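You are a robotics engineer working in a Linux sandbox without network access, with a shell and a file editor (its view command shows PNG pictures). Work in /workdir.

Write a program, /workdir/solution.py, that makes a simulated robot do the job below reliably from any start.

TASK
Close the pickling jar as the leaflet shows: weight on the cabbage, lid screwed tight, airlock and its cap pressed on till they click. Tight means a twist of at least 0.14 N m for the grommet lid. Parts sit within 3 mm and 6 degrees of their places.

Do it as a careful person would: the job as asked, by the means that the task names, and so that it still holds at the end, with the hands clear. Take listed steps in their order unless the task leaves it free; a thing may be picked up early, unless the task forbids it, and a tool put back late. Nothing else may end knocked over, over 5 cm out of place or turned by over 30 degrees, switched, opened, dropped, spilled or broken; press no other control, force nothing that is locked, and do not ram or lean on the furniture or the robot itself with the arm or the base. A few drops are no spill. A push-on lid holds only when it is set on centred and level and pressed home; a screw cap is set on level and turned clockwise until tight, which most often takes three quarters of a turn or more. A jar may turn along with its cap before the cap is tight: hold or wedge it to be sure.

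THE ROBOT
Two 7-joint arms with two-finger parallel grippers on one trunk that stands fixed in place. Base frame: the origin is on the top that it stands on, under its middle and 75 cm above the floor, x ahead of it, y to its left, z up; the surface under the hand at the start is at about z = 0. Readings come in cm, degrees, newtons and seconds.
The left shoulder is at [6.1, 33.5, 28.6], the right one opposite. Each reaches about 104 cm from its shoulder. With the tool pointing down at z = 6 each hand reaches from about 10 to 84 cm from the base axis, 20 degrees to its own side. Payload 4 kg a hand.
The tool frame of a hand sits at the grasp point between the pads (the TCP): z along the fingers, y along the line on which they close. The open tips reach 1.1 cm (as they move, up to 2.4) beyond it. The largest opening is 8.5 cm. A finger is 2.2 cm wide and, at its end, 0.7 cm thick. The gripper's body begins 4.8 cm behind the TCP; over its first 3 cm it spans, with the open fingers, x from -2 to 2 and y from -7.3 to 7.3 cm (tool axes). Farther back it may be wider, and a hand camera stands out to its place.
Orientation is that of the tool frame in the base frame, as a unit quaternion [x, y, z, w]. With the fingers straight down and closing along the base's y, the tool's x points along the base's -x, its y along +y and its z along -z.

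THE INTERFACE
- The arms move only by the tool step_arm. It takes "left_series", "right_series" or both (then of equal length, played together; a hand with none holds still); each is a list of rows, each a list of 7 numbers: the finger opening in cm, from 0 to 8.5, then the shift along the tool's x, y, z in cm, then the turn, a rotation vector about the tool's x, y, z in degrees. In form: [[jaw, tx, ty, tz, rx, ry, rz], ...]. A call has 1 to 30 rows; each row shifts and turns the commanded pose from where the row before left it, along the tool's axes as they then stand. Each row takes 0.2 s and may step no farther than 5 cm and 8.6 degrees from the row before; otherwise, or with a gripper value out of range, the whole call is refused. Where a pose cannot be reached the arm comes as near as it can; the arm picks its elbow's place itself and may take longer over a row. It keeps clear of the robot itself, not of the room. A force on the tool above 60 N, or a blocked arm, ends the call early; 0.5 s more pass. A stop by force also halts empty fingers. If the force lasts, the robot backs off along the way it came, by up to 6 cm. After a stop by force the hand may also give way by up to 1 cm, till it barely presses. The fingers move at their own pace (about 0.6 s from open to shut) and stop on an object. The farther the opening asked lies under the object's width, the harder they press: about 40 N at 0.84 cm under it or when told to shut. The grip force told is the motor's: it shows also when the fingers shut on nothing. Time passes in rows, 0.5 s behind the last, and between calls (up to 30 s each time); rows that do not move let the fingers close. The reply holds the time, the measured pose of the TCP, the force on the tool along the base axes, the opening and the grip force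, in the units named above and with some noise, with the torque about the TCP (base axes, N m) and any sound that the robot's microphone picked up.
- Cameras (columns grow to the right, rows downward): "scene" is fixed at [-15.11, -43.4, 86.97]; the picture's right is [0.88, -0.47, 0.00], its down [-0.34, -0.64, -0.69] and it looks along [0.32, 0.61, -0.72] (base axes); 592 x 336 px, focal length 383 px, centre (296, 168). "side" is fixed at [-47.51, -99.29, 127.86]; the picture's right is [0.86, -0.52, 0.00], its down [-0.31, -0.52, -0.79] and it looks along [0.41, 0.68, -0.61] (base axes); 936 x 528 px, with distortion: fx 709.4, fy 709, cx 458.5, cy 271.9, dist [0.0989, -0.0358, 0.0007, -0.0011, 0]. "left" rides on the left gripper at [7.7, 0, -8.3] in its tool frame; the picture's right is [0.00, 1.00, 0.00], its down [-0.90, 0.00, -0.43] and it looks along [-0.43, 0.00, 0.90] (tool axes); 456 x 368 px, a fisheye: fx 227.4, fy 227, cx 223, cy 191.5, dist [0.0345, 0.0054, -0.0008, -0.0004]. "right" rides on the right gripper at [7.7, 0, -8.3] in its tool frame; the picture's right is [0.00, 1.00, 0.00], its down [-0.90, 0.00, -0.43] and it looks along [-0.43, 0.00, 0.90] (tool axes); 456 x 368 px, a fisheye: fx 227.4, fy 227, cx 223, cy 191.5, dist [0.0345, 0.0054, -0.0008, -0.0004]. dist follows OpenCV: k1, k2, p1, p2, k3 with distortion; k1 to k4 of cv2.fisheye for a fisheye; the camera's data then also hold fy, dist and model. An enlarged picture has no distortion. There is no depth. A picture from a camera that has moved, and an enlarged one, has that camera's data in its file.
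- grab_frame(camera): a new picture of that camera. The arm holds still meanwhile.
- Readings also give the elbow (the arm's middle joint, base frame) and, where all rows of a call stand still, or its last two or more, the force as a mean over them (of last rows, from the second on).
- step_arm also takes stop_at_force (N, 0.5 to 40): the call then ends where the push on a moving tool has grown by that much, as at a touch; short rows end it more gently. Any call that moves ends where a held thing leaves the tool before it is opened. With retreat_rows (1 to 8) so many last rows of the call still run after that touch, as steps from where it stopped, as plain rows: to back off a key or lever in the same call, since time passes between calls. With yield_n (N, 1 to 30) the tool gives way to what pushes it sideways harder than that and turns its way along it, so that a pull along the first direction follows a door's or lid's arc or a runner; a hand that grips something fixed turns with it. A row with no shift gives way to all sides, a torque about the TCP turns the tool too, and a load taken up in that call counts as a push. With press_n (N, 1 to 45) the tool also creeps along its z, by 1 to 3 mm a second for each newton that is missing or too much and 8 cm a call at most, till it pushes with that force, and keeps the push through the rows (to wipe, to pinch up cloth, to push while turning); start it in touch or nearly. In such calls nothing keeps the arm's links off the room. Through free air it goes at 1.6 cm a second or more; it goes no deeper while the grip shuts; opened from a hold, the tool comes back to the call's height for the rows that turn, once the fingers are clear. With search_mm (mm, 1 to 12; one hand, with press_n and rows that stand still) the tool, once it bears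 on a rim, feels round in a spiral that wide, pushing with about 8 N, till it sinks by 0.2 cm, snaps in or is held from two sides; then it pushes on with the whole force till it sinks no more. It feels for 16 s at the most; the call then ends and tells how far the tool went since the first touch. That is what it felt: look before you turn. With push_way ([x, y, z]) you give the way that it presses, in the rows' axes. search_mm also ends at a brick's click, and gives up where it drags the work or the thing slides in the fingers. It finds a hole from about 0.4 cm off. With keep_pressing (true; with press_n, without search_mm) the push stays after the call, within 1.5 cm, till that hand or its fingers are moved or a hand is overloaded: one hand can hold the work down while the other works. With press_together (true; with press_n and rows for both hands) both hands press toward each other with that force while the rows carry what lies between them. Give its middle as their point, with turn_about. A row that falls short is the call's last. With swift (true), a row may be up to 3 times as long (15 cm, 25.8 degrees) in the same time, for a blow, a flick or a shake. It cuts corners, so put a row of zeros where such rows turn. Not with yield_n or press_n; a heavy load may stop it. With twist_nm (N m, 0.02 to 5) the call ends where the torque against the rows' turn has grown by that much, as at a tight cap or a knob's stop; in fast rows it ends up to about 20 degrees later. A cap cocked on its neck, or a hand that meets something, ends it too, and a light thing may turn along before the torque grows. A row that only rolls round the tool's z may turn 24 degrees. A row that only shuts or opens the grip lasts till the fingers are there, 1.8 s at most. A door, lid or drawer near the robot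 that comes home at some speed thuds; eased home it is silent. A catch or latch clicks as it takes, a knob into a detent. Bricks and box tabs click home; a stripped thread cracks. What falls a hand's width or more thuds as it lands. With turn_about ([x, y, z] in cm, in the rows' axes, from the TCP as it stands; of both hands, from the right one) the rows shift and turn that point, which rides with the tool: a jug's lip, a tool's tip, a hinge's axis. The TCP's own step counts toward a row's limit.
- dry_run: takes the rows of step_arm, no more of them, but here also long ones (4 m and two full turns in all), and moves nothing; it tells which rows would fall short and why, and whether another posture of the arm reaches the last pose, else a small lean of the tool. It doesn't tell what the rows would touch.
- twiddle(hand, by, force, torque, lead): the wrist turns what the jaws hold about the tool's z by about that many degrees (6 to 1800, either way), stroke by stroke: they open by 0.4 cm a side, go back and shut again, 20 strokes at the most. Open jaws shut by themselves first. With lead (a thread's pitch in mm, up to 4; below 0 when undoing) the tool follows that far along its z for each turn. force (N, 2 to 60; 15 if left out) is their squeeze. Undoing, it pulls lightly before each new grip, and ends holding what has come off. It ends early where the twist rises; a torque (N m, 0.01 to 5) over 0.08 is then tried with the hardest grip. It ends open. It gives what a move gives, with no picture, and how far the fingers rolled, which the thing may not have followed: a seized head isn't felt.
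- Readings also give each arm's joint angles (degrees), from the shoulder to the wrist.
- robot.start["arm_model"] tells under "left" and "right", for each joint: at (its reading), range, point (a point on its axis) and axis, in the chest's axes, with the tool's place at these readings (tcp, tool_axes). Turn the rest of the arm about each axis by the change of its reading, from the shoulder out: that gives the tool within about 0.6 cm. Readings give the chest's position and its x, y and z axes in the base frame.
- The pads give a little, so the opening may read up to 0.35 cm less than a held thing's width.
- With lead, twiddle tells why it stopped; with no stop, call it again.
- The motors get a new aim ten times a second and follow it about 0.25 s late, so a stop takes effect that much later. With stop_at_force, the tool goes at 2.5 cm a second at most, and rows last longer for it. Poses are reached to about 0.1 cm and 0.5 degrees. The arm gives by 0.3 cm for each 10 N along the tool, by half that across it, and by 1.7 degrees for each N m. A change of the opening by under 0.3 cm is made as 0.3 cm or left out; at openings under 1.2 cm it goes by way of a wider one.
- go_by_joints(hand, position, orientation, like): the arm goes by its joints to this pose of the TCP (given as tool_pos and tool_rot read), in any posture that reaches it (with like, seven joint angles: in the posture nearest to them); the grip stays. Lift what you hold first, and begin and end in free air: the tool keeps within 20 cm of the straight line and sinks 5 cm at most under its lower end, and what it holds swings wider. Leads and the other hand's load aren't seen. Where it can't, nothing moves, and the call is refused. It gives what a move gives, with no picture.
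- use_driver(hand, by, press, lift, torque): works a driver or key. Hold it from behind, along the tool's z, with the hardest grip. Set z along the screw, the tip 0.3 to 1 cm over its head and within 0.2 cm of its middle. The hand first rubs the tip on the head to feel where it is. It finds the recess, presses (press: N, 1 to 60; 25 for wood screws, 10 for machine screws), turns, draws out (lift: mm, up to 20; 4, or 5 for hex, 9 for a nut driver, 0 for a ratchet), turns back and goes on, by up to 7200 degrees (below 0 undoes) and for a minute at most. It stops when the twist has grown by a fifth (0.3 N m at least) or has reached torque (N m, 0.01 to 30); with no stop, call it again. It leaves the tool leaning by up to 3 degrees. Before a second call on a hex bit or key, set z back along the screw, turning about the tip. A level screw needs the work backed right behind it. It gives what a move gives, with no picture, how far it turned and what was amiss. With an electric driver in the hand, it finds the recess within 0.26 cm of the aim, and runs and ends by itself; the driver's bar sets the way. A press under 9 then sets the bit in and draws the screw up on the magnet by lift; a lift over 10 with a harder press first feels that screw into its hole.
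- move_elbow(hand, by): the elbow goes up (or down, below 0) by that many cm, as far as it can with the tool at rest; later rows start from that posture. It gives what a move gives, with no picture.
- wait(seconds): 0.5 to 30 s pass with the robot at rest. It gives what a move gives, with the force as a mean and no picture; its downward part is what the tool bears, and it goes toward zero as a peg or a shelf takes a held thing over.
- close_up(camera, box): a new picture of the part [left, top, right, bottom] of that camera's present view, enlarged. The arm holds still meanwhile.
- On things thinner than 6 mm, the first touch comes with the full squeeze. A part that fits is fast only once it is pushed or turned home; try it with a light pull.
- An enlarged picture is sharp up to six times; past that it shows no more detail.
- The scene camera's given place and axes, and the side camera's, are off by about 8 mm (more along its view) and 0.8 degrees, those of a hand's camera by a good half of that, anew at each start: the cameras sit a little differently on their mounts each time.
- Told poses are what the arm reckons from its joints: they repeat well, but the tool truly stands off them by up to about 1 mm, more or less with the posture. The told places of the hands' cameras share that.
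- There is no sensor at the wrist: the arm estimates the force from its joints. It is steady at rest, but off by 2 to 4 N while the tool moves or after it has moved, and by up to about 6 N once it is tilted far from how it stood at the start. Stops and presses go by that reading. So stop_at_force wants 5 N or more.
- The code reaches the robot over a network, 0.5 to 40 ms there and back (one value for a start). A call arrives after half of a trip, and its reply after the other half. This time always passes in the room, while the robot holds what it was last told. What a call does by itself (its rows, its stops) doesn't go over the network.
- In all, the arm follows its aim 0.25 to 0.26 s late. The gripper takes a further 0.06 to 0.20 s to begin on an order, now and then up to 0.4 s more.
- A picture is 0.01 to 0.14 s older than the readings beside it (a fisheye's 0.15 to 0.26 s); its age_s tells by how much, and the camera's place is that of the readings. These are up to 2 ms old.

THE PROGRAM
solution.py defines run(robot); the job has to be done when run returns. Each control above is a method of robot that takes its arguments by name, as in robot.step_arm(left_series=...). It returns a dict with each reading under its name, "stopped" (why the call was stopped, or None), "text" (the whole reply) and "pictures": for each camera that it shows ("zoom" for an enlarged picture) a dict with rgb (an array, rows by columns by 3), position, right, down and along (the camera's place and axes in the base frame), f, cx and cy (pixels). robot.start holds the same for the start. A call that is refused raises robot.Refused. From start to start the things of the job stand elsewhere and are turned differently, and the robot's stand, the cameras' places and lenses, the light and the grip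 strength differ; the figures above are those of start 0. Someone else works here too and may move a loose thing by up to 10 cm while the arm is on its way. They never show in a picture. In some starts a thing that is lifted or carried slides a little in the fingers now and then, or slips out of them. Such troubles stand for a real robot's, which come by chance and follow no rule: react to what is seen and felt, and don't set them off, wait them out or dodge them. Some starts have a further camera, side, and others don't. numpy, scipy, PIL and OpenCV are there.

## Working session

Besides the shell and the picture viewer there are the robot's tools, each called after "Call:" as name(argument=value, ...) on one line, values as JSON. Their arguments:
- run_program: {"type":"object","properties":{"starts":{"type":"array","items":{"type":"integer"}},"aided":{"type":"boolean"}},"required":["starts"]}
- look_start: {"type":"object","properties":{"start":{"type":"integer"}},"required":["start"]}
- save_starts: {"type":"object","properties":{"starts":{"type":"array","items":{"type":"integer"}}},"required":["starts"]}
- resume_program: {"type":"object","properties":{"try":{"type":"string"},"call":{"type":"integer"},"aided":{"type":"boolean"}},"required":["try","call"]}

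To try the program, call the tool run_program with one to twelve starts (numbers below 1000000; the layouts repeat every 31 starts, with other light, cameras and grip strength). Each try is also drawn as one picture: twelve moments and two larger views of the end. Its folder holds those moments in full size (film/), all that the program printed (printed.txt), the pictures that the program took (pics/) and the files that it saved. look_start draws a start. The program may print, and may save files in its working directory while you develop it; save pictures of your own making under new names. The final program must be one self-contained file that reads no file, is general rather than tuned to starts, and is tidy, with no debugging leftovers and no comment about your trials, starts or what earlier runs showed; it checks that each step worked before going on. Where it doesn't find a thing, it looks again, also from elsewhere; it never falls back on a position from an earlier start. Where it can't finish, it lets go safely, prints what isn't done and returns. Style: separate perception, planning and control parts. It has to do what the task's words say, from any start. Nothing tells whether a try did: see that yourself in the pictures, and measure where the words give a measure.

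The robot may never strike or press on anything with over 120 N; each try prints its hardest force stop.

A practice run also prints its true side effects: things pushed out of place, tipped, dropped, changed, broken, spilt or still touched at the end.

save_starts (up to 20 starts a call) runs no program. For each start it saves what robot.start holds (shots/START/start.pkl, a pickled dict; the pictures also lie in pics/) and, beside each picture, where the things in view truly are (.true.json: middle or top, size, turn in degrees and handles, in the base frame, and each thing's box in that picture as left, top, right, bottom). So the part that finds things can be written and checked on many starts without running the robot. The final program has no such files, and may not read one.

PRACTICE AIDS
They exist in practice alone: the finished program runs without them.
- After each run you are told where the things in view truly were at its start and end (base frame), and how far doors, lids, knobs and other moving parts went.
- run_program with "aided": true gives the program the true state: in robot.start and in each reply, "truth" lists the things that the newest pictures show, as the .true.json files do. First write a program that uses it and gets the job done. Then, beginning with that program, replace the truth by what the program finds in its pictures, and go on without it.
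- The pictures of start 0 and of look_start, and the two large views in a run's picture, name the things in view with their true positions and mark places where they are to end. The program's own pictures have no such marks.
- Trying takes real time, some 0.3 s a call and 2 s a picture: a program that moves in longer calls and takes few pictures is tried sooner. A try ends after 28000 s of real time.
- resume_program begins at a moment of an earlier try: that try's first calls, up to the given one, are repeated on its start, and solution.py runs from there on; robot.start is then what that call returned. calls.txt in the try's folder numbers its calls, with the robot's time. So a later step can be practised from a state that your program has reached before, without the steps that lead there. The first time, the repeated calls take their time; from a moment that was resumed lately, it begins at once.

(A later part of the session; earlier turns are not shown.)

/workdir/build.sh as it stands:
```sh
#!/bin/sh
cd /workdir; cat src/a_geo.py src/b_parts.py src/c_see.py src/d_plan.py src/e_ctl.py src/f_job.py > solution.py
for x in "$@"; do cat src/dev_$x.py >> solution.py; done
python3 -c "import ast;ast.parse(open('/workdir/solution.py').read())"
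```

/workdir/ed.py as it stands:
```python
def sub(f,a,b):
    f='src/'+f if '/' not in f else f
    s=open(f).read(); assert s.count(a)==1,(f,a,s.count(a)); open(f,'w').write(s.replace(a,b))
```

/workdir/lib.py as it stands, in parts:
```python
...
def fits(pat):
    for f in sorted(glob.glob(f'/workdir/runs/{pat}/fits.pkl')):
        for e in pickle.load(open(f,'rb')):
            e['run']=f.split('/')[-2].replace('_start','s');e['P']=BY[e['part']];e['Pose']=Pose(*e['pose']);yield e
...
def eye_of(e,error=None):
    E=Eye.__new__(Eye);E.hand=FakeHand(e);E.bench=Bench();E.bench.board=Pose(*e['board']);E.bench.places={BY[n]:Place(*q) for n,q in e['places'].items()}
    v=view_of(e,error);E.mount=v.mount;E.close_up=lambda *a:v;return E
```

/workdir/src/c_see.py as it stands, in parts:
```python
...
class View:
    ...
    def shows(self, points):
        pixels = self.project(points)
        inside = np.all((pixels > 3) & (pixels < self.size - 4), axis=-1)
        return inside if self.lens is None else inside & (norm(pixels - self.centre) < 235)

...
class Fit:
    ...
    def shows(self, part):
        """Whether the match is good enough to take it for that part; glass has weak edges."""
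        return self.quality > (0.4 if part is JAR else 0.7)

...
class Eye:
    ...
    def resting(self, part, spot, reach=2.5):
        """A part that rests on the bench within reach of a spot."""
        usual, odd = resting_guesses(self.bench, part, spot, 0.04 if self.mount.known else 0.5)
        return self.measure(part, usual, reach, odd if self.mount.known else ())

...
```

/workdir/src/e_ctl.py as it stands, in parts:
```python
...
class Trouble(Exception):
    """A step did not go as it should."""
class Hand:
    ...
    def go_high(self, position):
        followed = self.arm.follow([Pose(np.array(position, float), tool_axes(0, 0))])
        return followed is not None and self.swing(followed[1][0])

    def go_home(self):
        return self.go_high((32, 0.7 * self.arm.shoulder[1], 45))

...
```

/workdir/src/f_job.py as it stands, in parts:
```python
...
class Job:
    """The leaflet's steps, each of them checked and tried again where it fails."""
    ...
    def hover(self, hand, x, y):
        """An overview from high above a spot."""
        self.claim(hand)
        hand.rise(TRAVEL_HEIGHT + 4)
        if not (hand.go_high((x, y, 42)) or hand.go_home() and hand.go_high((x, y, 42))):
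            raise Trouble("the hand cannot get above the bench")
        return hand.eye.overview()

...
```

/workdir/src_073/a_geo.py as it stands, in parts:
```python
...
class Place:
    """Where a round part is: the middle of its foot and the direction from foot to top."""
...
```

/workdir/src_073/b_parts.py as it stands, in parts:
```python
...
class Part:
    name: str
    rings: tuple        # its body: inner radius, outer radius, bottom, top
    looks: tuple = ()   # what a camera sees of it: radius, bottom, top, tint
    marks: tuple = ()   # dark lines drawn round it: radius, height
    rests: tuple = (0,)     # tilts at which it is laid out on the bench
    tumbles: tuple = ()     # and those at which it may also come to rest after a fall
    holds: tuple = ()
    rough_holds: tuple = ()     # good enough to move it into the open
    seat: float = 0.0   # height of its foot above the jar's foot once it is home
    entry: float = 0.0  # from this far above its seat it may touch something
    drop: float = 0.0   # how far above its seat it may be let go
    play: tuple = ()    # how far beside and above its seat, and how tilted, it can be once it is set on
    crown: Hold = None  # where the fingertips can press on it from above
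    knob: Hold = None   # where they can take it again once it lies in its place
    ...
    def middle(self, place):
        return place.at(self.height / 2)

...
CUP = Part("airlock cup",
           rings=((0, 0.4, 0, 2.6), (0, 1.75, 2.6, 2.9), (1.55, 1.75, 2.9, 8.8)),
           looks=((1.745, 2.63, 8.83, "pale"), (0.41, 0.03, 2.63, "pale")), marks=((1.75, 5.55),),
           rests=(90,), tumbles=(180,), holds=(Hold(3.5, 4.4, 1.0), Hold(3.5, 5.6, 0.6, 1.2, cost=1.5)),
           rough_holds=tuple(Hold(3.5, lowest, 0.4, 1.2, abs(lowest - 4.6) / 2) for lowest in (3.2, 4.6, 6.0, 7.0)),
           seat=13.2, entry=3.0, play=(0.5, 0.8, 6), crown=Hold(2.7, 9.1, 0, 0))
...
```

```bash
cd /workdir; sed -n 186,546p src/d_plan.py
```

```text
def over(start, goal):
    """From one pose to another: first up, then across, then down."""
    rise = goal.origin[2] - start.origin[2]
    return [start.shifted(rise * UP) if rise > 0 else goal.shifted(-rise * UP), goal]


@dataclass(frozen=True, eq=False)
class Route:
    """Poses to go through, the first of them in free air."""
    arm: Arm
    poses: list
    lead: list          # the way down to them from the travelling height
    joints: np.ndarray  # the posture in which to begin that way
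    cost: float


@dataclass(frozen=True)
class Grasp:
    """How a part is taken: where along it, and at what tilt of the fingers against its axis."""
    part: Part
    hold: Hold
    tilt: float
    skew: float = 0.0   # a lying part may be met at a slant
    sweep: int = 0      # how far the hand is to turn it clockwise

    @property
    def span(self):
        """The opening at which the pads meet the part."""
        skew = np.radians(abs(self.skew))
        return (self.hold.width + 2.2 * np.sin(skew)) / np.cos(skew)

    @property
    def opening(self):
        return min(self.span + self.hold.play, OPEN)

    @property
    def height(self):
        """Where along the part the middle line of the pads crosses its axis."""
        tilt = np.radians(abs(self.tilt))
        return self.hold.lowest + self.hold.reach * np.cos(tilt) + 1.1 * np.sin(tilt)

    @property
    def bite(self):
        """How far the pads reach beyond the part's foot, when they come from that end."""
        tilt = np.radians(abs(self.tilt))
        return self.height + 1 / max(abs(np.cos(tilt)) / self.hold.reach, np.sin(tilt) / 1.1)

    def pose(self, place, azimuth):
        axes = tool_axes(azimuth, self.tilt, place.axis)
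        centre = place.at(self.height) + self.hold.beside * axes[:, 1]
        pose = Pose(centre + (self.hold.reach - tip_reach(self.hold.width)) * axes[:, 2], axes)
        return pose.turned(turn(self.skew * UP), centre)

    def load(self):
        place = Place(np.zeros(3), UP)
        return Load(self.part, place.seen_from(replace(self, skew=0).pose(place, 0)), self.hold.width)


class Planner:
    """Finds grasps, viewpoints and routes that the arm can reach and that touch nothing."""

    def __init__(self, bench):
        self.bench = bench
        self.variety = 0.0      # lets other choices win, after the best ones have failed
        self.dice = np.random.default_rng(0)

    def cheapest(self, options, check, count=1):
        """The best results of check over (cost, option) pairs, which are tried in order of their cost."""
        found = []
        options = [(cost + self.variety * self.dice.random() ** 0.2, option) for cost, option in options]
        for cost, option in sorted(options, key=lambda entry: entry[0]):
            if len(found) >= count + 9 or (len(found) >= count and cost + 0.7 > found[count - 1][0]):
                break
            route = check(option)
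            if route is not None:
                found.append((cost + route.cost, option, route))
                found.sort(key=lambda entry: entry[0])
        return [(option, replace(route, cost=cost - self.variety)) for cost, option, route in found[:count]]

    def route(self, arm, poses, width, load=None, wanted=1.0, beyond=()):
        """Check a series of poses; those beyond it only have to be in reach. None if it cannot be done."""
        hand = body_balls(width)
        if not all(map(arm.reaches, poses)) or self.bench.clearance(placed_balls(poses[-1:], hand)) < 0:
            return None
        lead = [*arm.climb(poses[0], TRAVEL_HEIGHT - lowest_point(poses[0], width, load))[::-1], poses[0]]
        dense = filled_in(lead + poses[1:])
        balls = placed_balls(dense, hand)
        if self.bench.clearance(balls) < 0:
            return None
        if load:
            along, at_end = (self.bench.clearance(placed_balls(series, load.balls()), load.part, False)
                             for series in (dense, dense[-1:]))
            if along < min(-0.25, at_end - 0.1):
                return None
        followed = arm.follow(dense + filled_in([poses[-1], *beyond])[1:])
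        if followed is None:
            return None
        cost, path = followed
        gap = self.bench.clearance(np.vstack([balls[balls[:, 3] > 0.3], *map(arm.balls, path[::-3])]))
        return Route(arm, poses, lead, path[0], cost + 2 * max(0, wanted - gap) / wanted) if gap > 0 else None

    def arm_keeps_clear(self, arm, poses):
        """Whether the arm, left to itself from its present posture, can follow poses and touches nothing."""
        dense = filled_in(poses)
        if not all(map(arm.reaches, dense)):
            return False
        path = arm.drift(dense)
        return arm.slack(path) > -3 and self.bench.clearance(np.vstack([*map(arm.balls, path[::2])])) > 0

    def way_in(self, arm, start, width, load):
        """A pose to which a load can go on the level toward the middle of the board and then rise, or None."""
        middle = load.part.middle(load.place.carried_by(start))
        along = self.bench.board.inner(middle)[1]
        shift = (self.bench.board.outer((1.0, np.clip(along, -10, 10), 0)) - middle) * [1, 1, 0]
        balls, rise = body_balls(width, load), TRAVEL_HEIGHT - lowest_point(start, width, load)
        for length in np.arange(norm(shift), 2, -1.5):
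            goal = start.shifted(length * unit(shift))
            poses = [start, goal, *arm.climb(goal, rise)]
            if (self.bench.clearance(placed_balls(filled_in(poses, 1.5)[1:], balls)) > 0.7
                    and self.arm_keeps_clear(arm, poses)):
                return goal
        return None

    def crossings(self, route, start, width, load):
        """Ways on straight lines from a pose to the first one of a route, the lowest first."""
        ends = [(pose, lowest_point(pose, width, load)) for pose in (start, route.poses[0])]
        for level in np.arange(max(height for _, height in ends), TRAVEL_HEIGHT + 4, 4.0):
            up, down = ([pose, *route.arm.climb(pose, level - height)] for pose, height in ends)
            across = filled_in([up[-1], down[-1]])
            if (self.bench.clearance(placed_balls(across, body_balls(width, load))) > 1.0
                    and self.arm_keeps_clear(route.arm, up + down[::-1] + route.poses[1:])):
                yield up[1:] + down[::-1]

    def by_carry(self, joints, routes):
        """Routes with the carry to them from a posture counted in, the cheapest first.

        A short carry is better than a long one, and one over the board better than one beside it.
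        """
        def carry(route):
            track = np.array([route.arm.forward(posture)[0].origin for posture in np.linspace(joints, route.joints, 9)])
            beside = np.clip(np.abs(self.bench.board.inner(track[1:] / 2 + track[:-1] / 2)[:, :2]) - BOARD_HALF, 0, 15)
            return norm(np.diff(track, axis=0)) @ (1 + norm(beside) / 8) / 35

        return sorted((replace(route, cost=route.cost + carry(route)) for route in routes),
                      key=lambda route: route.cost)

    def deliveries(self, arm, load):
        """Routes that bring a held part straight down onto its seat, or as near as it may be let go."""
        part = load.part
        seat = self.bench.places[JAR].raised(part.seat)
        unseen = is_hidden(CAMERA.origin, part.skin(load.place), load.width).mean()
        poor_view = 6 * max(0, unseen - 0.5) + max(0, angle(CAMERA.axes[:, 2], -load.place.axis) - 50) / 20

        def check(azimuth):
            pose = load.pose_for(seat, azimuth)
            for drop in np.arange(0, part.drop + 0.01, 0.15):
                if self.bench.clearance(placed_balls([pose.shifted(drop * UP)], body_balls(load.width + 1))) > 0:
                    poses = [pose.shifted(height * UP) for height in (part.entry + 1.5, drop)]
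                    route = self.route(arm, poses, load.width + 1, wanted=1.5)
                    return route and replace(route, cost=route.cost + drop)
            return None

        return [route for _, route in self.cheapest([(poor_view, 140 * i) for i in range(18)], check, 8)]

    def set_downs(self, arm, load, count=1, below=None):
        """Routes that put a held part down on a free spot of the board: upright, lying, or at worst as it hangs.

        With below, only rests with less than that tilt will do.
        """
        part, bench = load.part, self.bench
        rests = [(0, UP)] * (0 in part.rests)
        if 90 in part.rests + part.tumbles and (below or 180) > 90:
            rests += [(1 if 90 in part.rests else 3, axis) for axis in (LEFT, -LEFT, -AHEAD, AHEAD)]
        if below is None:
            hanging = tool_axes(0, 0) @ load.place.axis
            rests.append((8 + angle(hanging, UP) / 20, hanging))
        options = []
        for across, along in itertools.product((-7, -2, 3, 8), range(-20, 21, 5)):
            spot = bench.board.outer((across, along, BOARD_TOP))
            cramp = self.cramp(part, spot)
            for cost, axis in rests if cramp < 3.5 else []:
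                place = part.resting(spot, axis)
                poses = [load.pose_for(place, azimuth) for azimuth in range(0, 360, 30)]
                options += [(cost + cramp + (angle(pose.axes[:, 2], -UP) / 40) ** 2, pose) for pose in poses]
        found = self.cheapest(
            options, lambda pose: self.route(arm, [pose.shifted(3 * UP), pose], load.width + 2, load), count)
        return [route for _, route in found]

    def meetings(self, arm, load, count=1, giving=True):
        """Routes to the spot where the lid goes from hand to hand, with its knob toward the hand that takes it."""
        place = Place(np.array(MEETING), LEFT * np.sign(arm.shoulder[1]) * (-1 if giving else 1))
        options = []
        for azimuth in range(0, 360, 30):
            pose = load.pose_for(place, azimuth)
            before = pose.shifted(-10 * pose.axes[:, 2])
            options.append((0, [before.turned(align(pose.axes[:, 2], -UP), before.origin), before, pose]))
        return [route for _, route in
                self.cheapest(options, lambda way: self.route(arm, way, load.width + 2, load), count)]

    def pickups(self, arms, part, holds, skews, onward, count=3):
        """Ways to take a part from which onward(arm, load) finds a route: (grasp, route) pairs."""
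        place, known = self.bench.places[part], {}

        def check(option):
            arm, grasp, azimuth, slanting = option
            key, pose = (arm, grasp.hold, grasp.tilt), grasp.pose(place, azimuth)
            start = pose.shifted(6 * (-pose.axes[:, 2] if slanting else UP))
            if (known.get(key) == [] or grasp.bite < 0.65
                    or not arm.reaches(pose) or not self.fits_round(grasp, start, pose)):
                return None
            route = self.route(arm, [start, pose], grasp.opening, grasp.load())
            if route and key not in known:
                known[key] = onward(arm, grasp.load())
            if not (route and known[key]):
                return None
            return replace(route, cost=route.cost + self.by_carry(route.joints, known[key])[0].cost)

        options = []
        tilts = (0, 5, 10, 15, 20, 27, 35, 45, 55, 65, 73, 81, 90, 99, 107, 115, 125, 135, 150, 165, 180)
        for tilt, azimuth in itertools.product({*tilts, *(-tilt for tilt in tilts)}, range(0, 360, 10)):
            axes = tool_axes(azimuth, tilt, place.axis)
            lean, roll = angle(axes[:, 2], -UP), abs(angle(axes[:, 1], UP) - 90)
            if lean < 60 and roll < 35:
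                for hold, skew, (arm, extra) in itertools.product(holds, skews, arms):
                    cost = extra + hold.cost + roll / 12 + (lean / 35) ** 2 + abs(tilt) / 30 + abs(skew) / 10
                    options += [(cost + 0.3 * slanting, (arm, Grasp(part, hold, tilt, skew), azimuth, slanting))
                                for slanting in range(1 + (lean > 8))]
        return [(option[1], route) for option, route in self.cheapest(options, check, count)]

    def to_the_jar(self, arms, part):
        """Ways to take a part so that it can be put in its place."""
        return self.pickups(arms, part, part.holds, (0,), self.deliveries)

    def into_the_open(self, arms, part):
        """Ways to take a part that lies badly, only to put it down turned over or with more room."""
        tilt, holds = self.bench.places[part].tilt, part.rough_holds or part.holds
        skews = (0, 15, -15, 28, -28, 40, -40) if 90 in part.rests and abs(tilt - 90) < 30 else (0,)
        tumbled = tilt > max(part.rests) + 35
        if tumbled and part is LID:
            return self.pickups(arms, part, LID_SKIRT, skews, self.meetings)
        return (tumbled and self.pickups(arms, part, holds, skews, partial(self.set_downs, below=tilt - 30))
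                or self.pickups(arms, part, holds, skews, self.set_downs))

    def rakes(self, arms, part):
        """Ways to draw a part that cannot be taken toward more room with a fingertip: (opening, route) pairs."""
        place = self.bench.places[part]
        middle, skin, floor = part.middle(place), part.skin(place), self.bench.floor(part.middle(place))
        rest = Planner(self.bench.without(part))

        def check(option):
            arm, width, touching, way, length = option
            hand = body_balls(width)[:, :3]
            starts = (touching.shifted(-back * way) for back in np.arange(0.5, 7, 0.4))
            start = next((pose for pose in starts if part.distance(place, pose.outer(hand)).min() > 0.4), None)
            for above in [] if start is None else [start.shifted(3 * UP), start.shifted(2 * UP - 5 * start.axes[:, 2])]:
                poses = [above, start, *(pose.shifted((length + 0.4) * way) for pose in (start, above))]
                route = self.route(arm, poses[:2], width) and rest.route(arm, poses, width)
                if route:
                    return route
            return None

        moves, options = [], []
        for way, length in itertools.product(map(heading, range(0, 360, 15)), (3, 6)):
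            swept = np.vstack([skin + step * way for step in range(1, length + 1)])
            free = rest.bench.clearance(np.column_stack([swept, np.zeros(len(swept))]), None, False) > 0.3
            gain = self.cramp(part, middle) - self.cramp(part, middle + length * way)
            if free and gain > 0.3 and self.bench.floor_distance(swept).min() > -0.2:
                moves.append((2 * abs(np.sin(2 * np.radians(angle(way, place.axis)))) - 2 * gain, way, length))
        for (arm, extra), azimuth, tilt, finger, lift in itertools.product(
                arms, range(0, 360, 15), range(-50, 51, 10), (0, 1, -1), (0.1, 1.0)):
            axes, width = tool_axes(azimuth, tilt), OPEN * abs(finger)
            pose = Pose(middle - axes @ (0, finger * OPEN / 2, tip_reach(width)), axes)
            pose = pose.shifted((floor + lift - lowest_point(pose, width, None)) * UP)
            if arm.reaches(pose) and rest.bench.clearance(placed_balls([pose], body_balls(width))) > 0:
                options += [(cost + extra + lift + (tilt / 35) ** 2, (arm, width, pose, way, length))
                            for cost, way, length in moves]
        return [(option[1], route) for option, route in self.cheapest(options, check, 3)]

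    def cramp(self, part, spot):
        """How awkward a spot is for a part: near other things, or close under a shoulder."""
        room = self.bench.clearance(np.array([[*spot[:2], 3.0, part.extent]]), part, False)
        return max(0, 9 - room) / 2 + max(0, 30 - np.hypot(spot[0] - 6, abs(spot[1]) - 33)) / 8

    def fits_round(self, grasp, start, pose):
        """Whether the open fingers get round the part, and close, without meeting anything."""
        closed = placed_balls([pose], body_balls(grasp.hold.width))
        return (self.bench.clearance(closed, grasp.part) > 0
                and self.bench.clearance(placed_balls(start.steps_to(pose, 1.0, 15.0)[2:],
                                                      body_balls(grasp.opening))) > 0)

    def viewpoint(self, arm, part, choices, width, load=None, distance=22.0, then=()):
        """A route from a pose in which the hand's camera sees a part clearly, on through further poses.

        choices lists (cost, tool axes).
        """
        place = self.bench.places[part]
        skin, middle = part.skin(place), place.at(part.height * 0.6)
        others = [(other, there) for other, there in self.bench.places.items()
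                  if norm((there.foot - place.foot)[:2]) > 2]

        def check(pose):
            rays = unit(CAMERA.inner(pose.inner(skin)))
            if (np.any(np.abs(rays[:, :2]) > (0.8, 0.7))
                    or is_hidden(CAMERA.origin, pose.inner(skin), width, load).mean() > 0.03
                    or self.bench.clearance(placed_balls([pose], body_balls(width, load))) < 1.2):
                return None
            poses = [pose, *over(pose, then[0])] if then else [pose]
            route = self.route(arm, poses, width, load, 1.0 if then else 3.0, then[1:])
            if route is None:
                return None
            eye = pose.outer(CAMERA.origin)
            rays = (eye + (skin - eye) * np.linspace(0.2, 0.95, 24)[:, None, None]).reshape(-1, 3)
            gaps = np.min([self.bench.fixture_distance(rays),
                           *(other.distance(there, rays) for other, there in others)], axis=0)
            blocked = (gaps < 0).reshape(24, -1).any(axis=0).mean()
            return (replace(route, poses=poses + list(then[1:]), cost=route.cost + 10 * blocked)
                    if blocked < 0.4 else None)

        in_cup = part is BELL and place.foot[2] > JAR.height
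        options, best_slant = [], 36 if part is JAR else 0 if in_cup else 18
        for (cost, axes), upward, sideways, extra in itertools.product(
                choices, (0, 9, 18, 27), (0, -20, 20, -36, 36), (0, 6, 12, 20)):
            way = axes @ CAMERA.axes @ turn(upward * AHEAD) @ turn(sideways * LEFT) @ UP
            slant = angle(way, -UP)
            if slant < 62 and (part is not CAP or abs(way @ place.axis) > 0.5):     # its ends tell which way up it is
                pose = Pose(middle - (distance + extra) * way - axes @ CAMERA.origin, axes)
                options.append((cost + extra / 6 + abs(sideways) / 30 + ((slant - best_slant) / 18) ** 2, pose))
        found = self.cheapest(options, check)
        return found[0][1] if found else None

    def from_above(self, arms, part, hold, sweeps=(0,), tilts=(0, 5, 10, 20, 30), azimuths=range(0, 360, 30)):
        """Ways to meet a part on the jar from above and turn clockwise by a sweep: (grasp, route) pairs."""
        place = self.bench.places[part]

        def check(option):
            arm, grasp, azimuth = option
            poses = [grasp.pose(place, azimuth - turned) for turned in range(0, grasp.sweep + 1, 15)]
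            return self.route(arm, [poses[0].shifted(3.5 * UP), *poses], grasp.opening, wanted=2.0)

        options = [(extra + abs(tilt) / 4 + (max(sweeps) - sweep) / 40,
                    (arm, Grasp(part, hold, tilt, sweep=sweep), azimuth))
                   for arm, extra in arms for tilt in {*tilts, *(-tilt for tilt in tilts)}
                   for sweep in sweeps for azimuth in azimuths]
        return [(option[1], route) for option, route in self.cheapest(options, check, 3)]

    def regrips(self, arms, part, offset):
        """Ways to take a part by its knob where it lies off centre in its place.

        The pads lie along the weight's offset and close along the bell's; only their corners fit into the cup.
        """
        azimuths = np.degrees(np.arctan2(offset[1], offset[0])) + np.array([0, 180, 15, -15, 165, -165])
        if part is WEIGHT:
            return self.from_above(arms, part, part.knob, azimuths=azimuths)
        return Planner(self.bench.without(CUP)).from_above(arms, part, part.knob, tilts=(45,), azimuths=azimuths + 90)

    def swing_is_clear(self, arm, goal, width, load):
        """Whether hand and load stay clear while the joints go evenly to a posture."""
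        poses = [arm.forward(joints)[0] for joints in np.linspace(arm.joints, goal, 25)]
        if self.bench.board is None:
            return all(lowest_point(pose, width, load) > TRAVEL_HEIGHT + 4 for pose in poses)
        return self.bench.clearance(placed_balls(poses, body_balls(width, load))) > 0.5
```

```bash
cd /workdir; for r in 077_start33 077_start41 077_start46 077_start52; do grep -A3 "before" runs/$r/log.txt | sed -e 's/  */ /g' | cut -c1-150; echo; done; grep -n TROUBLE runs/077_start46/log.txt; grep -n TROUBLE runs/077_start41/log.txt
```

```text
 430.0 661 #270 before [-1.4 0.6 1.4]
 433.5 669 #272 step 10 {'stop_at_force': 5.0} [22.01, -2.96, 22.28] F [-1.4, 1.3, 0.4] T -0.35 w 3.48 
 434.6 671 #273 PULL False [22.01 -2.97 22.26] [-1.2 1.6 0.6]
 435.3 672 #274 move err [ 0.01 -0.03 0.02]

 504.7 768 #312 before [0.5 0. 0.5]
 508.3 776 #314 step 10 {'stop_at_force': 5.0} [27.15, -23.39, 22.38] F [0.5, 0.3, -1.0] T 0.12 w 3.48 
 509.3 778 #315 PULL False [ 27.14 -23.39 22.35] [ 0.3 0.2 -1.1]
 510.0 779 #316 move err [-0.05 -0. 0.06]

 643.8 938 #361 before [ 0. -0.2 1.1]
 647.4 945 #363 step 10 {'stop_at_force': 5.0} [27.08, 7.12, 22.35] F [0.4, 0.3, -0.6] T 0.0 w 3.48 
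 648.4 946 #364 PULL False [27.08 7.11 22.33] [ 0.5 0.3 -0.6]
 649.2 948 #365 move err [-0. -0. 0.02]

 435.8 647 #281 before [-0.9 1.7 -0.4]
 439.3 656 #283 step 10 {'stop_at_force': 5.0} [22.05, 2.14, 22.26] F [-0.2, -1.2, 1.5] T -0.14 w 3.4 
 440.3 658 #284 PULL False [22.05 2.13 22.24] [-0.1 -0.9 1.7]
 441.1 660 #285 move err [-0.06 0.07 0.05]

96: 325.4  511 #194 TROUBLE the fingers did not close on the airlock cup
103: 338.3  535 #207 TROUBLE the airlock cup is not quite where it was seen
180: 674.6  993 #384 TROUBLE the airlock cup is not where it was
211: 756.8 1115 #442 TROUBLE the hand cannot get above the bench
228: 824.3 1220 #472 TROUBLE the airlock cup is not where it was
245: 902.7 1327 #503 TROUBLE the airlock cup is not where it was
275: 970.8 1421 #560 TROUBLE the hand cannot get above the bench
291:1033.2 1528 #588 TROUBLE the airlock cup is not where it was
307:1118.5 1653 #614 TROUBLE the airlock cup is not where it was
338:1207.1 1777 #673 TROUBLE the hand cannot get above the bench
369:1281.8 1873 #729 TROUBLE the hand cannot get above the bench
386:1337.1 1963 #756 TROUBLE the airlock cup is not where it was
33: 144.7  192 #80 TROUBLE the weight is no longer in the fingers
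177: 539.6  851 #336 TROUBLE the airlock cup is not where it was
226: 711.6 1101 #423 TROUBLE not to be seen: airlock cup
242: 757.9 1171 #445 TROUBLE the airlock cup is not where it was
291: 939.1 1393 #532 TROUBLE not to be seen: airlock cup
340:1103.7 1601 #617 TROUBLE not to be seen: airlock cup
362:1232.9 1752 #683 TROUBLE the airlock cup is not quite where it was seen
367:1264.6 1785 #699 TROUBLE the airlock cup is not quite where it was seen
371:1272.6 1794 #706 TROUBLE the airlock cup is not quite where it was seen
375:1283.6 1807 #713 TROUBLE the airlock cup is not quite where it was seen
379:1291.8 1817 #720 TROUBLE the airlock cup is not quite where it was seen
383:1299.5 1826 #728 TROUBLE the airlock cup is not quite where it was seen
387:1315.7 1841 #736 TROUBLE the airlock cup does not sit in its place
```

```bash
cd /workdir; cat > p76.py <<'E'
from ed import sub
sub('b_parts.py','rests=(90,), tumbles=(180,), holds','rests=(90,), tumbles=(0, 180), holds')
sub('b_parts.py','# and those at which it may also come to rest after a fall','# and those at which it may also come to rest later on')
sub('f_job.py','''        """An overview from high above a spot."""''','''        """An overview from high above a spot, or from the hand's home if that spot is out of reach."""''')
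sub('f_job.py','''        if not (hand.go_high((x, y, 42)) or hand.go_home() and hand.go_high((x, y, 42))):
            raise Trouble("the hand cannot get above the bench")
''','''        if not hand.go_high((x, y, 42)) and hand.go_home():
            hand.go_high((x, y, 42))
''')
E
python3 p76.py; ./build.sh log x9; awk 'length>120' src/[a-f]_*.py
```

```text
(no output)
```

Call:
run_program(starts=[33,41,46,52], aided=true)

```text
start 33: the program ran to its end; ended at 770 s after 492 calls; force stops 0; side effects: none; picture: runs/078_start33/film.png
truly, at the start (base frame, cm): pickling jar middle [22.0, -3.0, 7.8], turned -90.0 degrees; pickle weight middle [28.4, -17.9, 2.9], turned -162.0 degrees; float bell middle [12.7, 3.4, 3.7], turned 96.0 degrees; grommet lid middle [33.2, 18.2, 2.9], turned -130.0 degrees; airlock cup middle [21.5, 12.7, 2.8], turned -103.0 degrees; vent cap middle [12.3, -11.1, 2.1], turned -81.0 degrees; pickling leaflet middle [50.5, -2.0, 13.3], turned -90.0 degrees; bean jug middle [47.0, -32.1, 4.3], turned -90.0 degrees; pickling board middle [25.5, -2.0, 2.1], turned -90.0 degrees; masa ball middle [50.1, 24.9, 3.3]; nutcracker lever middle [40.8, 55.0, 19.6], turned to -95.0 degrees (shut -95.0, open 0.0)
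truly, at the end (base frame, cm): pickling jar middle [22.1, -2.9, 7.8], turned -90.0 degrees; pickle weight middle [22.0, -2.9, 12.1], turned -133.0 degrees; float bell middle [21.9, -2.9, 20.7], turned 123.0 degrees; grommet lid middle [22.1, -2.9, 15.1], turned 49.0 degrees; airlock cup middle [22.1, -2.9, 18.7], turned -70.0 degrees; vent cap middle [22.1, -2.9, 23.3], turned 61.0 degrees; cherry stoner plunger middle [27.0, 74.0, 18.7], slid to -0.0 (shut 0.0, open 3.4); pickling board middle [25.5, -2.0, 2.1], turned -90.0 degrees; nutcracker lever middle [40.8, 55.0, 19.6], turned to -95.0 degrees (shut -95.0, open 0.0); pickling leaflet middle [50.5, -2.0, 13.3], turned -90.0 degrees
truly, parts that move: nutcracker lever turns from -95 (shut) to 0 (open) degrees: -95 at the start, -95 to -95 on the way, -95 at the end; cherry stoner plunger slides from 0 (shut) to 34 (open) mm: -0 at the start, -0 to -0 on the way, -0 at the end
Trouble: the airlock cup does not click
Trouble: the vent cap does not click
The jar is closed.

start 41: the program ran to its end; ended at 1004 s after 631 calls; force stops 0; side effects: none; picture: runs/078_start41/film.png
truly, at the start (base frame, cm): pickling jar middle [26.9, -23.4, 7.8], turned -91.0 degrees; pickle weight middle [39.0, -30.1, 2.9], turned 143.0 degrees; float bell middle [18.5, -42.8, 3.7], turned -113.0 degrees; grommet lid middle [39.3, -16.2, 2.9], turned -84.0 degrees; airlock cup middle [25.9, 2.6, 2.8], turned 84.0 degrees; vent cap middle [24.6, -33.4, 2.1], turned 115.0 degrees; pickling leaflet middle [55.5, -22.0, 13.3], turned -90.0 degrees; masa ball middle [55.1, 4.9, 3.3]; bean jug middle [52.0, -52.1, 4.3], turned -90.0 degrees; masa ball middle [64.1, 3.9, 3.3]; pickling board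 middle [30.4, -22.5, 2.1], turned -91.0 degrees; pastry board middle [62.0, 15.0, 0.8], turned 180.0 degrees; pastry dough middle [62.0, 19.0, 3.3]; nutcracker lever middle [45.8, 35.0, 19.6], turned to -95.0 degrees (shut -95.0, open 0.0)
truly, at the end (base frame, cm): pickling jar middle [27.1, -23.4, 7.8], turned -91.0 degrees; pickle weight middle [27.1, -23.4, 12.1], turned -156.0 degrees; float bell middle [27.1, -23.5, 20.7], turned -114.0 degrees; grommet lid middle [27.1, -23.4, 15.1], turned 61.0 degrees; airlock cup middle [27.1, -23.4, 18.7], turned 22.0 degrees; vent cap middle [27.1, -23.4, 23.3], turned -88.0 degrees; cherry stoner plunger middle [32.0, 54.0, 18.7], slid to -0.0 (shut 0.0, open 3.4); pickling board middle [30.5, -22.5, 2.1], turned -91.0 degrees; pickling leaflet middle [55.5, -22.0, 13.3], turned -90.0 degrees
truly, parts that move: nutcracker lever turns from -95 (shut) to 0 (open) degrees: -95 at the start, -95 to -95 on the way, -95 at the end; cherry stoner plunger slides from 0 (shut) to 34 (open) mm: -0 at the start, -0 to -0 on the way, -0 at the end
Trouble: the airlock cup does not click
Trouble: the vent cap does not click
Trouble: the vent cap does not click
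The jar is closed.

start 46: the program ran to its end; ended at 1078 s after 674 calls; force stops 0; side effects: none; picture: runs/078_start46/film.png
truly, at the start (base frame, cm): pickling jar middle [27.0, 7.0, 7.8], turned -90.0 degrees; pickle weight middle [40.3, 7.1, 2.9], turned 90.0 degrees; float bell middle [13.6, 24.5, 1.0], turned -90.0 degrees; grommet lid middle [38.5, 20.5, 2.9], turned -174.0 degrees; airlock cup middle [19.4, 18.2, 2.8], turned 24.0 degrees; vent cap middle [20.5, -9.5, 2.1], turned -90.0 degrees; nutcracker lever middle [45.8, 65.0, 19.6], turned to -95.0 degrees (shut -95.0, open 0.0); cherry stoner plunger middle [32.0, 84.0, 18.7], slid to -0.0 (shut 0.0, open 3.4); pickling leaflet middle [58.1, 7.2, 13.3], turned -93.0 degrees; nutcracker middle [33.5, 65.0, 3.4], turned -90.0 degrees; walnut middle [53.8, 73.9, 1.9], turned 1.0 degrees; walnut middle [50.8, 76.6, 2.0], turned -90.0 degrees; cherry stoner middle [33.0, 84.0, 7.3], turned -90.0 degrees; scrap cup middle [60.0, 64.5, 3.0], turned 180.0 degrees; nut bowl middle [53.5, 77.0, 2.1], turned 180.0 degrees; butter churn crank middle [77.0, 68.1, 23.7], turned to -0.0 degrees (shut 0.0, open 360.0)
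truly, at the end (base frame, cm): pickling jar middle [27.1, 7.1, 7.8], turned -90.0 degrees; pickle weight middle [27.0, 7.1, 12.1], turned 120.0 degrees; float bell middle [27.0, 7.0, 20.7], turned -121.0 degrees; grommet lid middle [27.1, 7.1, 15.1], turned 26.0 degrees; airlock cup middle [27.1, 7.1, 18.7], turned -119.0 degrees; vent cap middle [27.1, 7.1, 23.3], turned -130.0 degrees; pickling board middle [30.5, 8.0, 2.1], turned -90.0 degrees; cherry stoner plunger middle [32.0, 84.0, 18.7], slid to -0.0 (shut 0.0, open 3.4); nutcracker lever middle [45.8, 65.0, 19.6], turned to -95.0 degrees (shut -95.0, open 0.0); pickling leaflet middle [58.1, 7.2, 13.3], turned -93.0 degrees
truly, parts that move: nutcracker lever turns from -95 (shut) to 0 (open) degrees: -95 at the start, -95 to -95 on the way, -95 at the end; cherry stoner plunger slides from 0 (shut) to 34 (open) mm: -0 at the start, -0 to -0 on the way, -0 at the end; butter churn crank turns from 0 (shut) to 360 (open) degrees: -0 at the start, -0 to -0 on the way, -0 at the end
Trouble: the airlock cup does not click
Trouble: the airlock cup does not click
Trouble: the vent cap does not click
The jar is closed.

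start 52: the program ran to its end; ended at 1041 s after 690 calls; force stops 0; side effects: none; picture: runs/078_start52/film.png
truly, at the start (base frame, cm): pickling jar middle [22.0, 2.0, 7.8], turned -90.0 degrees; pickle weight middle [31.4, -17.6, 2.9], turned 12.0 degrees; float bell middle [21.0, 11.4, 3.7], turned -132.0 degrees; grommet lid middle [24.7, 19.6, 2.9], turned 168.0 degrees; airlock cup middle [24.1, 28.3, 2.8], turned -175.0 degrees; vent cap middle [17.8, -17.1, 2.1], turned -166.0 degrees; nutcracker lever middle [40.8, 60.0, 19.6], turned to -95.0 degrees (shut -95.0, open 0.0); pickling leaflet middle [53.1, 2.1, 13.3], turned -88.0 degrees; pickling board middle [25.5, 3.0, 2.1], turned -90.0 degrees; butter churn crank middle [72.0, 63.1, 23.7], turned to -0.0 degrees (shut 0.0, open 360.0); cherry stoner plunger middle [27.0, 79.0, 18.7], slid to -0.0 (shut 0.0, open 3.4); pastry dough middle [57.1, 44.0, 3.3]; masa ball middle [50.1, 29.9, 3.3]; scrap cup middle [55.0, 59.5, 3.0], turned 180.0 degrees; nutcracker middle [28.5, 60.0, 3.4], turned -90.0 degrees; bean jug middle [47.0, -27.1, 4.3], turned -90.0 degrees
truly, at the end (base frame, cm): pickling jar middle [22.1, 2.1, 7.8], turned -90.0 degrees; pickle weight middle [22.1, 2.1, 12.1], turned -88.0 degrees; float bell middle [22.1, 2.1, 20.7], turned -156.0 degrees; grommet lid middle [22.1, 2.1, 15.1], turned -12.0 degrees; airlock cup middle [22.1, 2.1, 18.7], turned -94.0 degrees; vent cap middle [22.1, 2.1, 23.3], turned -26.0 degrees; cherry stoner plunger middle [27.0, 79.0, 18.7], slid to -0.0 (shut 0.0, open 3.4); pickling board middle [25.5, 3.0, 2.1], turned -90.0 degrees; nutcracker lever middle [40.8, 60.0, 19.6], turned to -95.0 degrees (shut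 -95.0, open 0.0); pickling leaflet middle [53.1, 2.1, 13.3], turned -88.0 degrees
truly, parts that move: nutcracker lever turns from -95 (shut) to 0 (open) degrees: -95 at the start, -95 to -95 on the way, -95 at the end; butter churn crank turns from 0 (shut) to 360 (open) degrees: -0 at the start, -0 to -0 on the way, -0 at the end; cherry stoner plunger slides from 0 (shut) to 34 (open) mm: -0 at the start, -0 to -0 on the way, -0 at the end
Trouble: the fingers did not close on the weight
Trouble: the weight is not where it was
Trouble: the airlock cup does not click
Trouble: the airlock cup does not click
Trouble: the vent cap does not click
The jar is closed.
```

```bash
cd /workdir; cat > t32.py <<'E'
from lib import *
n=0;bad=0
for pat in sys.argv[1:]:
  for e in fits(pat):
    if e['tag']=='see' and e['P'] is CUP and e['fit'][0][2]<12 and e['known']:
        old=Place(e['fit'][0],e['fit'][1]);E=eye_of(e)
        if e['fit'][2]>.88 and abs(old.tilt-90)<20: continue
        f=E.resting(CUP,CUP.middle(old),1.5);n+=1
        if f.shows(CUP) or e['fit'][2]>.7: print(e['run'],e['n'],'old q%.2f t%.0f'%(e['fit'][2],old.tilt),'new q%.2f t%.0f'%(f.quality,f.place.tilt),CUP.middle(f.place),e['truth'] and (e['truth']['centre'],e['truth'].get('tilt')))
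print(n)
E
(timeout 570 python3 t32.py '06*' > v/a.txt &) ; timeout 570 python3 t32.py '05*' '072*' '078*' > v/b.txt; sleep 5; cat v/a.txt v/b.txt | cut -c1-150
```

```text
052s100 191 old q0.32 t93 new q0.70 t97 [17.29  8.19  2.93] ([17.3, 10.9, 2.9], 90)
052s104 208 old q0.85 t83 new q0.90 t91 [19.8   0.16  1.74] ([19.7, 0.2, 1.8], 90)
078s33 279 old q1.00 t0 new q1.00 t0 [28.04 12.65  5.51] ([28.1, 12.7, 5.5], 1)
078s33 286 old q1.00 t0 new q1.00 t0 [28.01 12.66  5.51] ([28.1, 12.7, 5.5], 1)
078s41 301 old q1.00 t0 new q1.00 t0 [33.94 -7.67  5.5 ] ([33.9, -7.6, 5.5], 1)
078s41 308 old q1.00 t0 new q1.00 t0 [33.94 -7.68  5.5 ] ([33.9, -7.6, 5.5], 1)
078s46 286 old q1.00 t0 new q1.00 t0 [ 33.51 -11.99   5.51] ([33.5, -12.0, 5.5], 1)
078s46 293 old q1.00 t0 new q1.00 t0 [ 33.49 -12.01   5.51] ([33.5, -12.0, 5.5], 1)
078s46 393 old q1.00 t0 new q1.00 t0 [ 33.54 -11.95   5.5 ] ([33.6, -12.0, 5.5], 0)
078s46 400 old q1.00 t0 new q1.00 t0 [ 33.6  -11.95   5.5 ] ([33.6, -12.0, 5.5], 0)
078s52 353 old q1.00 t0 new q1.00 t0 [ 28.48 -17.     5.5 ] ([28.5, -17.0, 5.5], 1)
078s52 360 old q1.00 t0 new q1.00 t0 [ 28.44 -17.05   5.5 ] ([28.5, -17.0, 5.5], 1)
078s52 459 old q1.00 t0 new q1.00 t0 [ 28.34 -11.96   5.49] ([28.4, -11.9, 5.5], 1)
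078s52 466 old q1.00 t0 new q1.00 t0 [ 28.38 -11.97   5.5 ] ([28.4, -11.9, 5.5], 1)
81
```

```bash
cd /workdir; cat > src/dev_x10.py <<'E'

# ---- dev: nothing can be brought or put down
def _no(s,*a): raise Trouble('forced')
Job.bring=_no;Job.put_down=_no
E
./build.sh log x10
```

```text
(no output)
```

Call:
run_program(starts=[34], aided=true)

```text
start 34: the program ran to its end; ended at 156 s after 84 calls; force stops 0; side effects: none; picture: runs/079_start34/film.png
truly, at the start (base frame, cm): pickling jar middle [22.0, 2.0, 7.8], turned -90.0 degrees; pickle weight middle [29.0, -17.9, 2.9], turned 27.0 degrees; float bell middle [21.3, -13.5, 3.7], turned -121.0 degrees; grommet lid middle [27.8, 15.5, 2.9], turned 119.0 degrees; airlock cup middle [12.3, 19.8, 2.8], turned -74.0 degrees; vent cap middle [13.1, -17.1, 2.1], turned 50.0 degrees; pickling leaflet middle [50.6, 2.0, 13.3], turned -90.0 degrees; bean jug middle [47.0, -27.1, 4.3], turned -90.0 degrees; masa ball middle [50.1, 29.9, 3.3]; masa ball middle [59.1, 28.9, 3.3]; pickling board middle [25.5, 3.0, 2.1], turned -90.0 degrees; pastry board middle [57.0, 40.0, 0.8], turned 180.0 degrees; pastry dough middle [57.0, 44.0, 3.3]; nutcracker lever middle [40.8, 60.0, 19.6], turned to -95.0 degrees (shut -95.0, open 0.0)
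truly, at the end (base frame, cm): pickling jar middle [22.0, 2.0, 7.8], turned -90.0 degrees; pickle weight middle [26.4, -6.7, 2.9], turned 27.0 degrees; float bell middle [21.3, -13.5, 3.7], turned -121.0 degrees; grommet lid middle [27.8, 15.5, 2.9], turned 119.0 degrees; airlock cup middle [12.3, 19.8, 2.8], turned -75.0 degrees; vent cap middle [13.1, -17.1, 2.1], turned 50.0 degrees; cherry stoner plunger middle [27.0, 79.0, 18.7], slid to -0.0 (shut 0.0, open 3.4); nutcracker lever middle [40.8, 60.0, 19.6], turned to -95.0 degrees (shut -95.0, open 0.0); pickling board middle [25.5, 3.0, 2.1], turned -90.0 degrees; pickling leaflet middle [50.6, 2.0, 13.3], turned -90.0 degrees; bean jug middle [47.0, -27.1, 4.3], turned -90.0 degrees
truly, parts that move: nutcracker lever turns from -95 (shut) to 0 (open) degrees: -95 at the start, -95 to -95 on the way, -95 at the end; cherry stoner plunger slides from 0 (shut) to 34 (open) mm: -0 at the start, -0 to -0 on the way, -0 at the end
Trouble: forced
Trouble: forced
Trouble: forced
Trouble: forced
Trouble: forced
Trouble: forced
Trouble: forced
Trouble: forced
Trouble: forced
Trouble: forced
Trouble: forced
Trouble: forced
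Trouble: forced
Not done: put the weight on the cabbage; screw the lid on tight; press the airlock cup on; put the float bell in; press the vent cap on
```

```bash
cd /workdir; rm -rf src_080; cp -r src src_080; ./build.sh log; cat sm.sh
```

```text
#!/bin/sh
# sm.sh RUNPREFIX : troubles and notable lines of each run
for d in /workdir/runs/$1*; do echo "== $(basename $d) $(tail -1 $d/printed.txt | cut -c1-60)"; grep -h "TROUBLE\|DROPPED\|CRASH\|RECENTRE\|PRESS_HOME\|leant\|rakes\|turn over\|enter failed" $d/log.txt | grep -v "TROUBLE dropped" | sed -e 's/  */ /g' | cut -d' ' -f4- | cut -c1-${2:-110}; done
```

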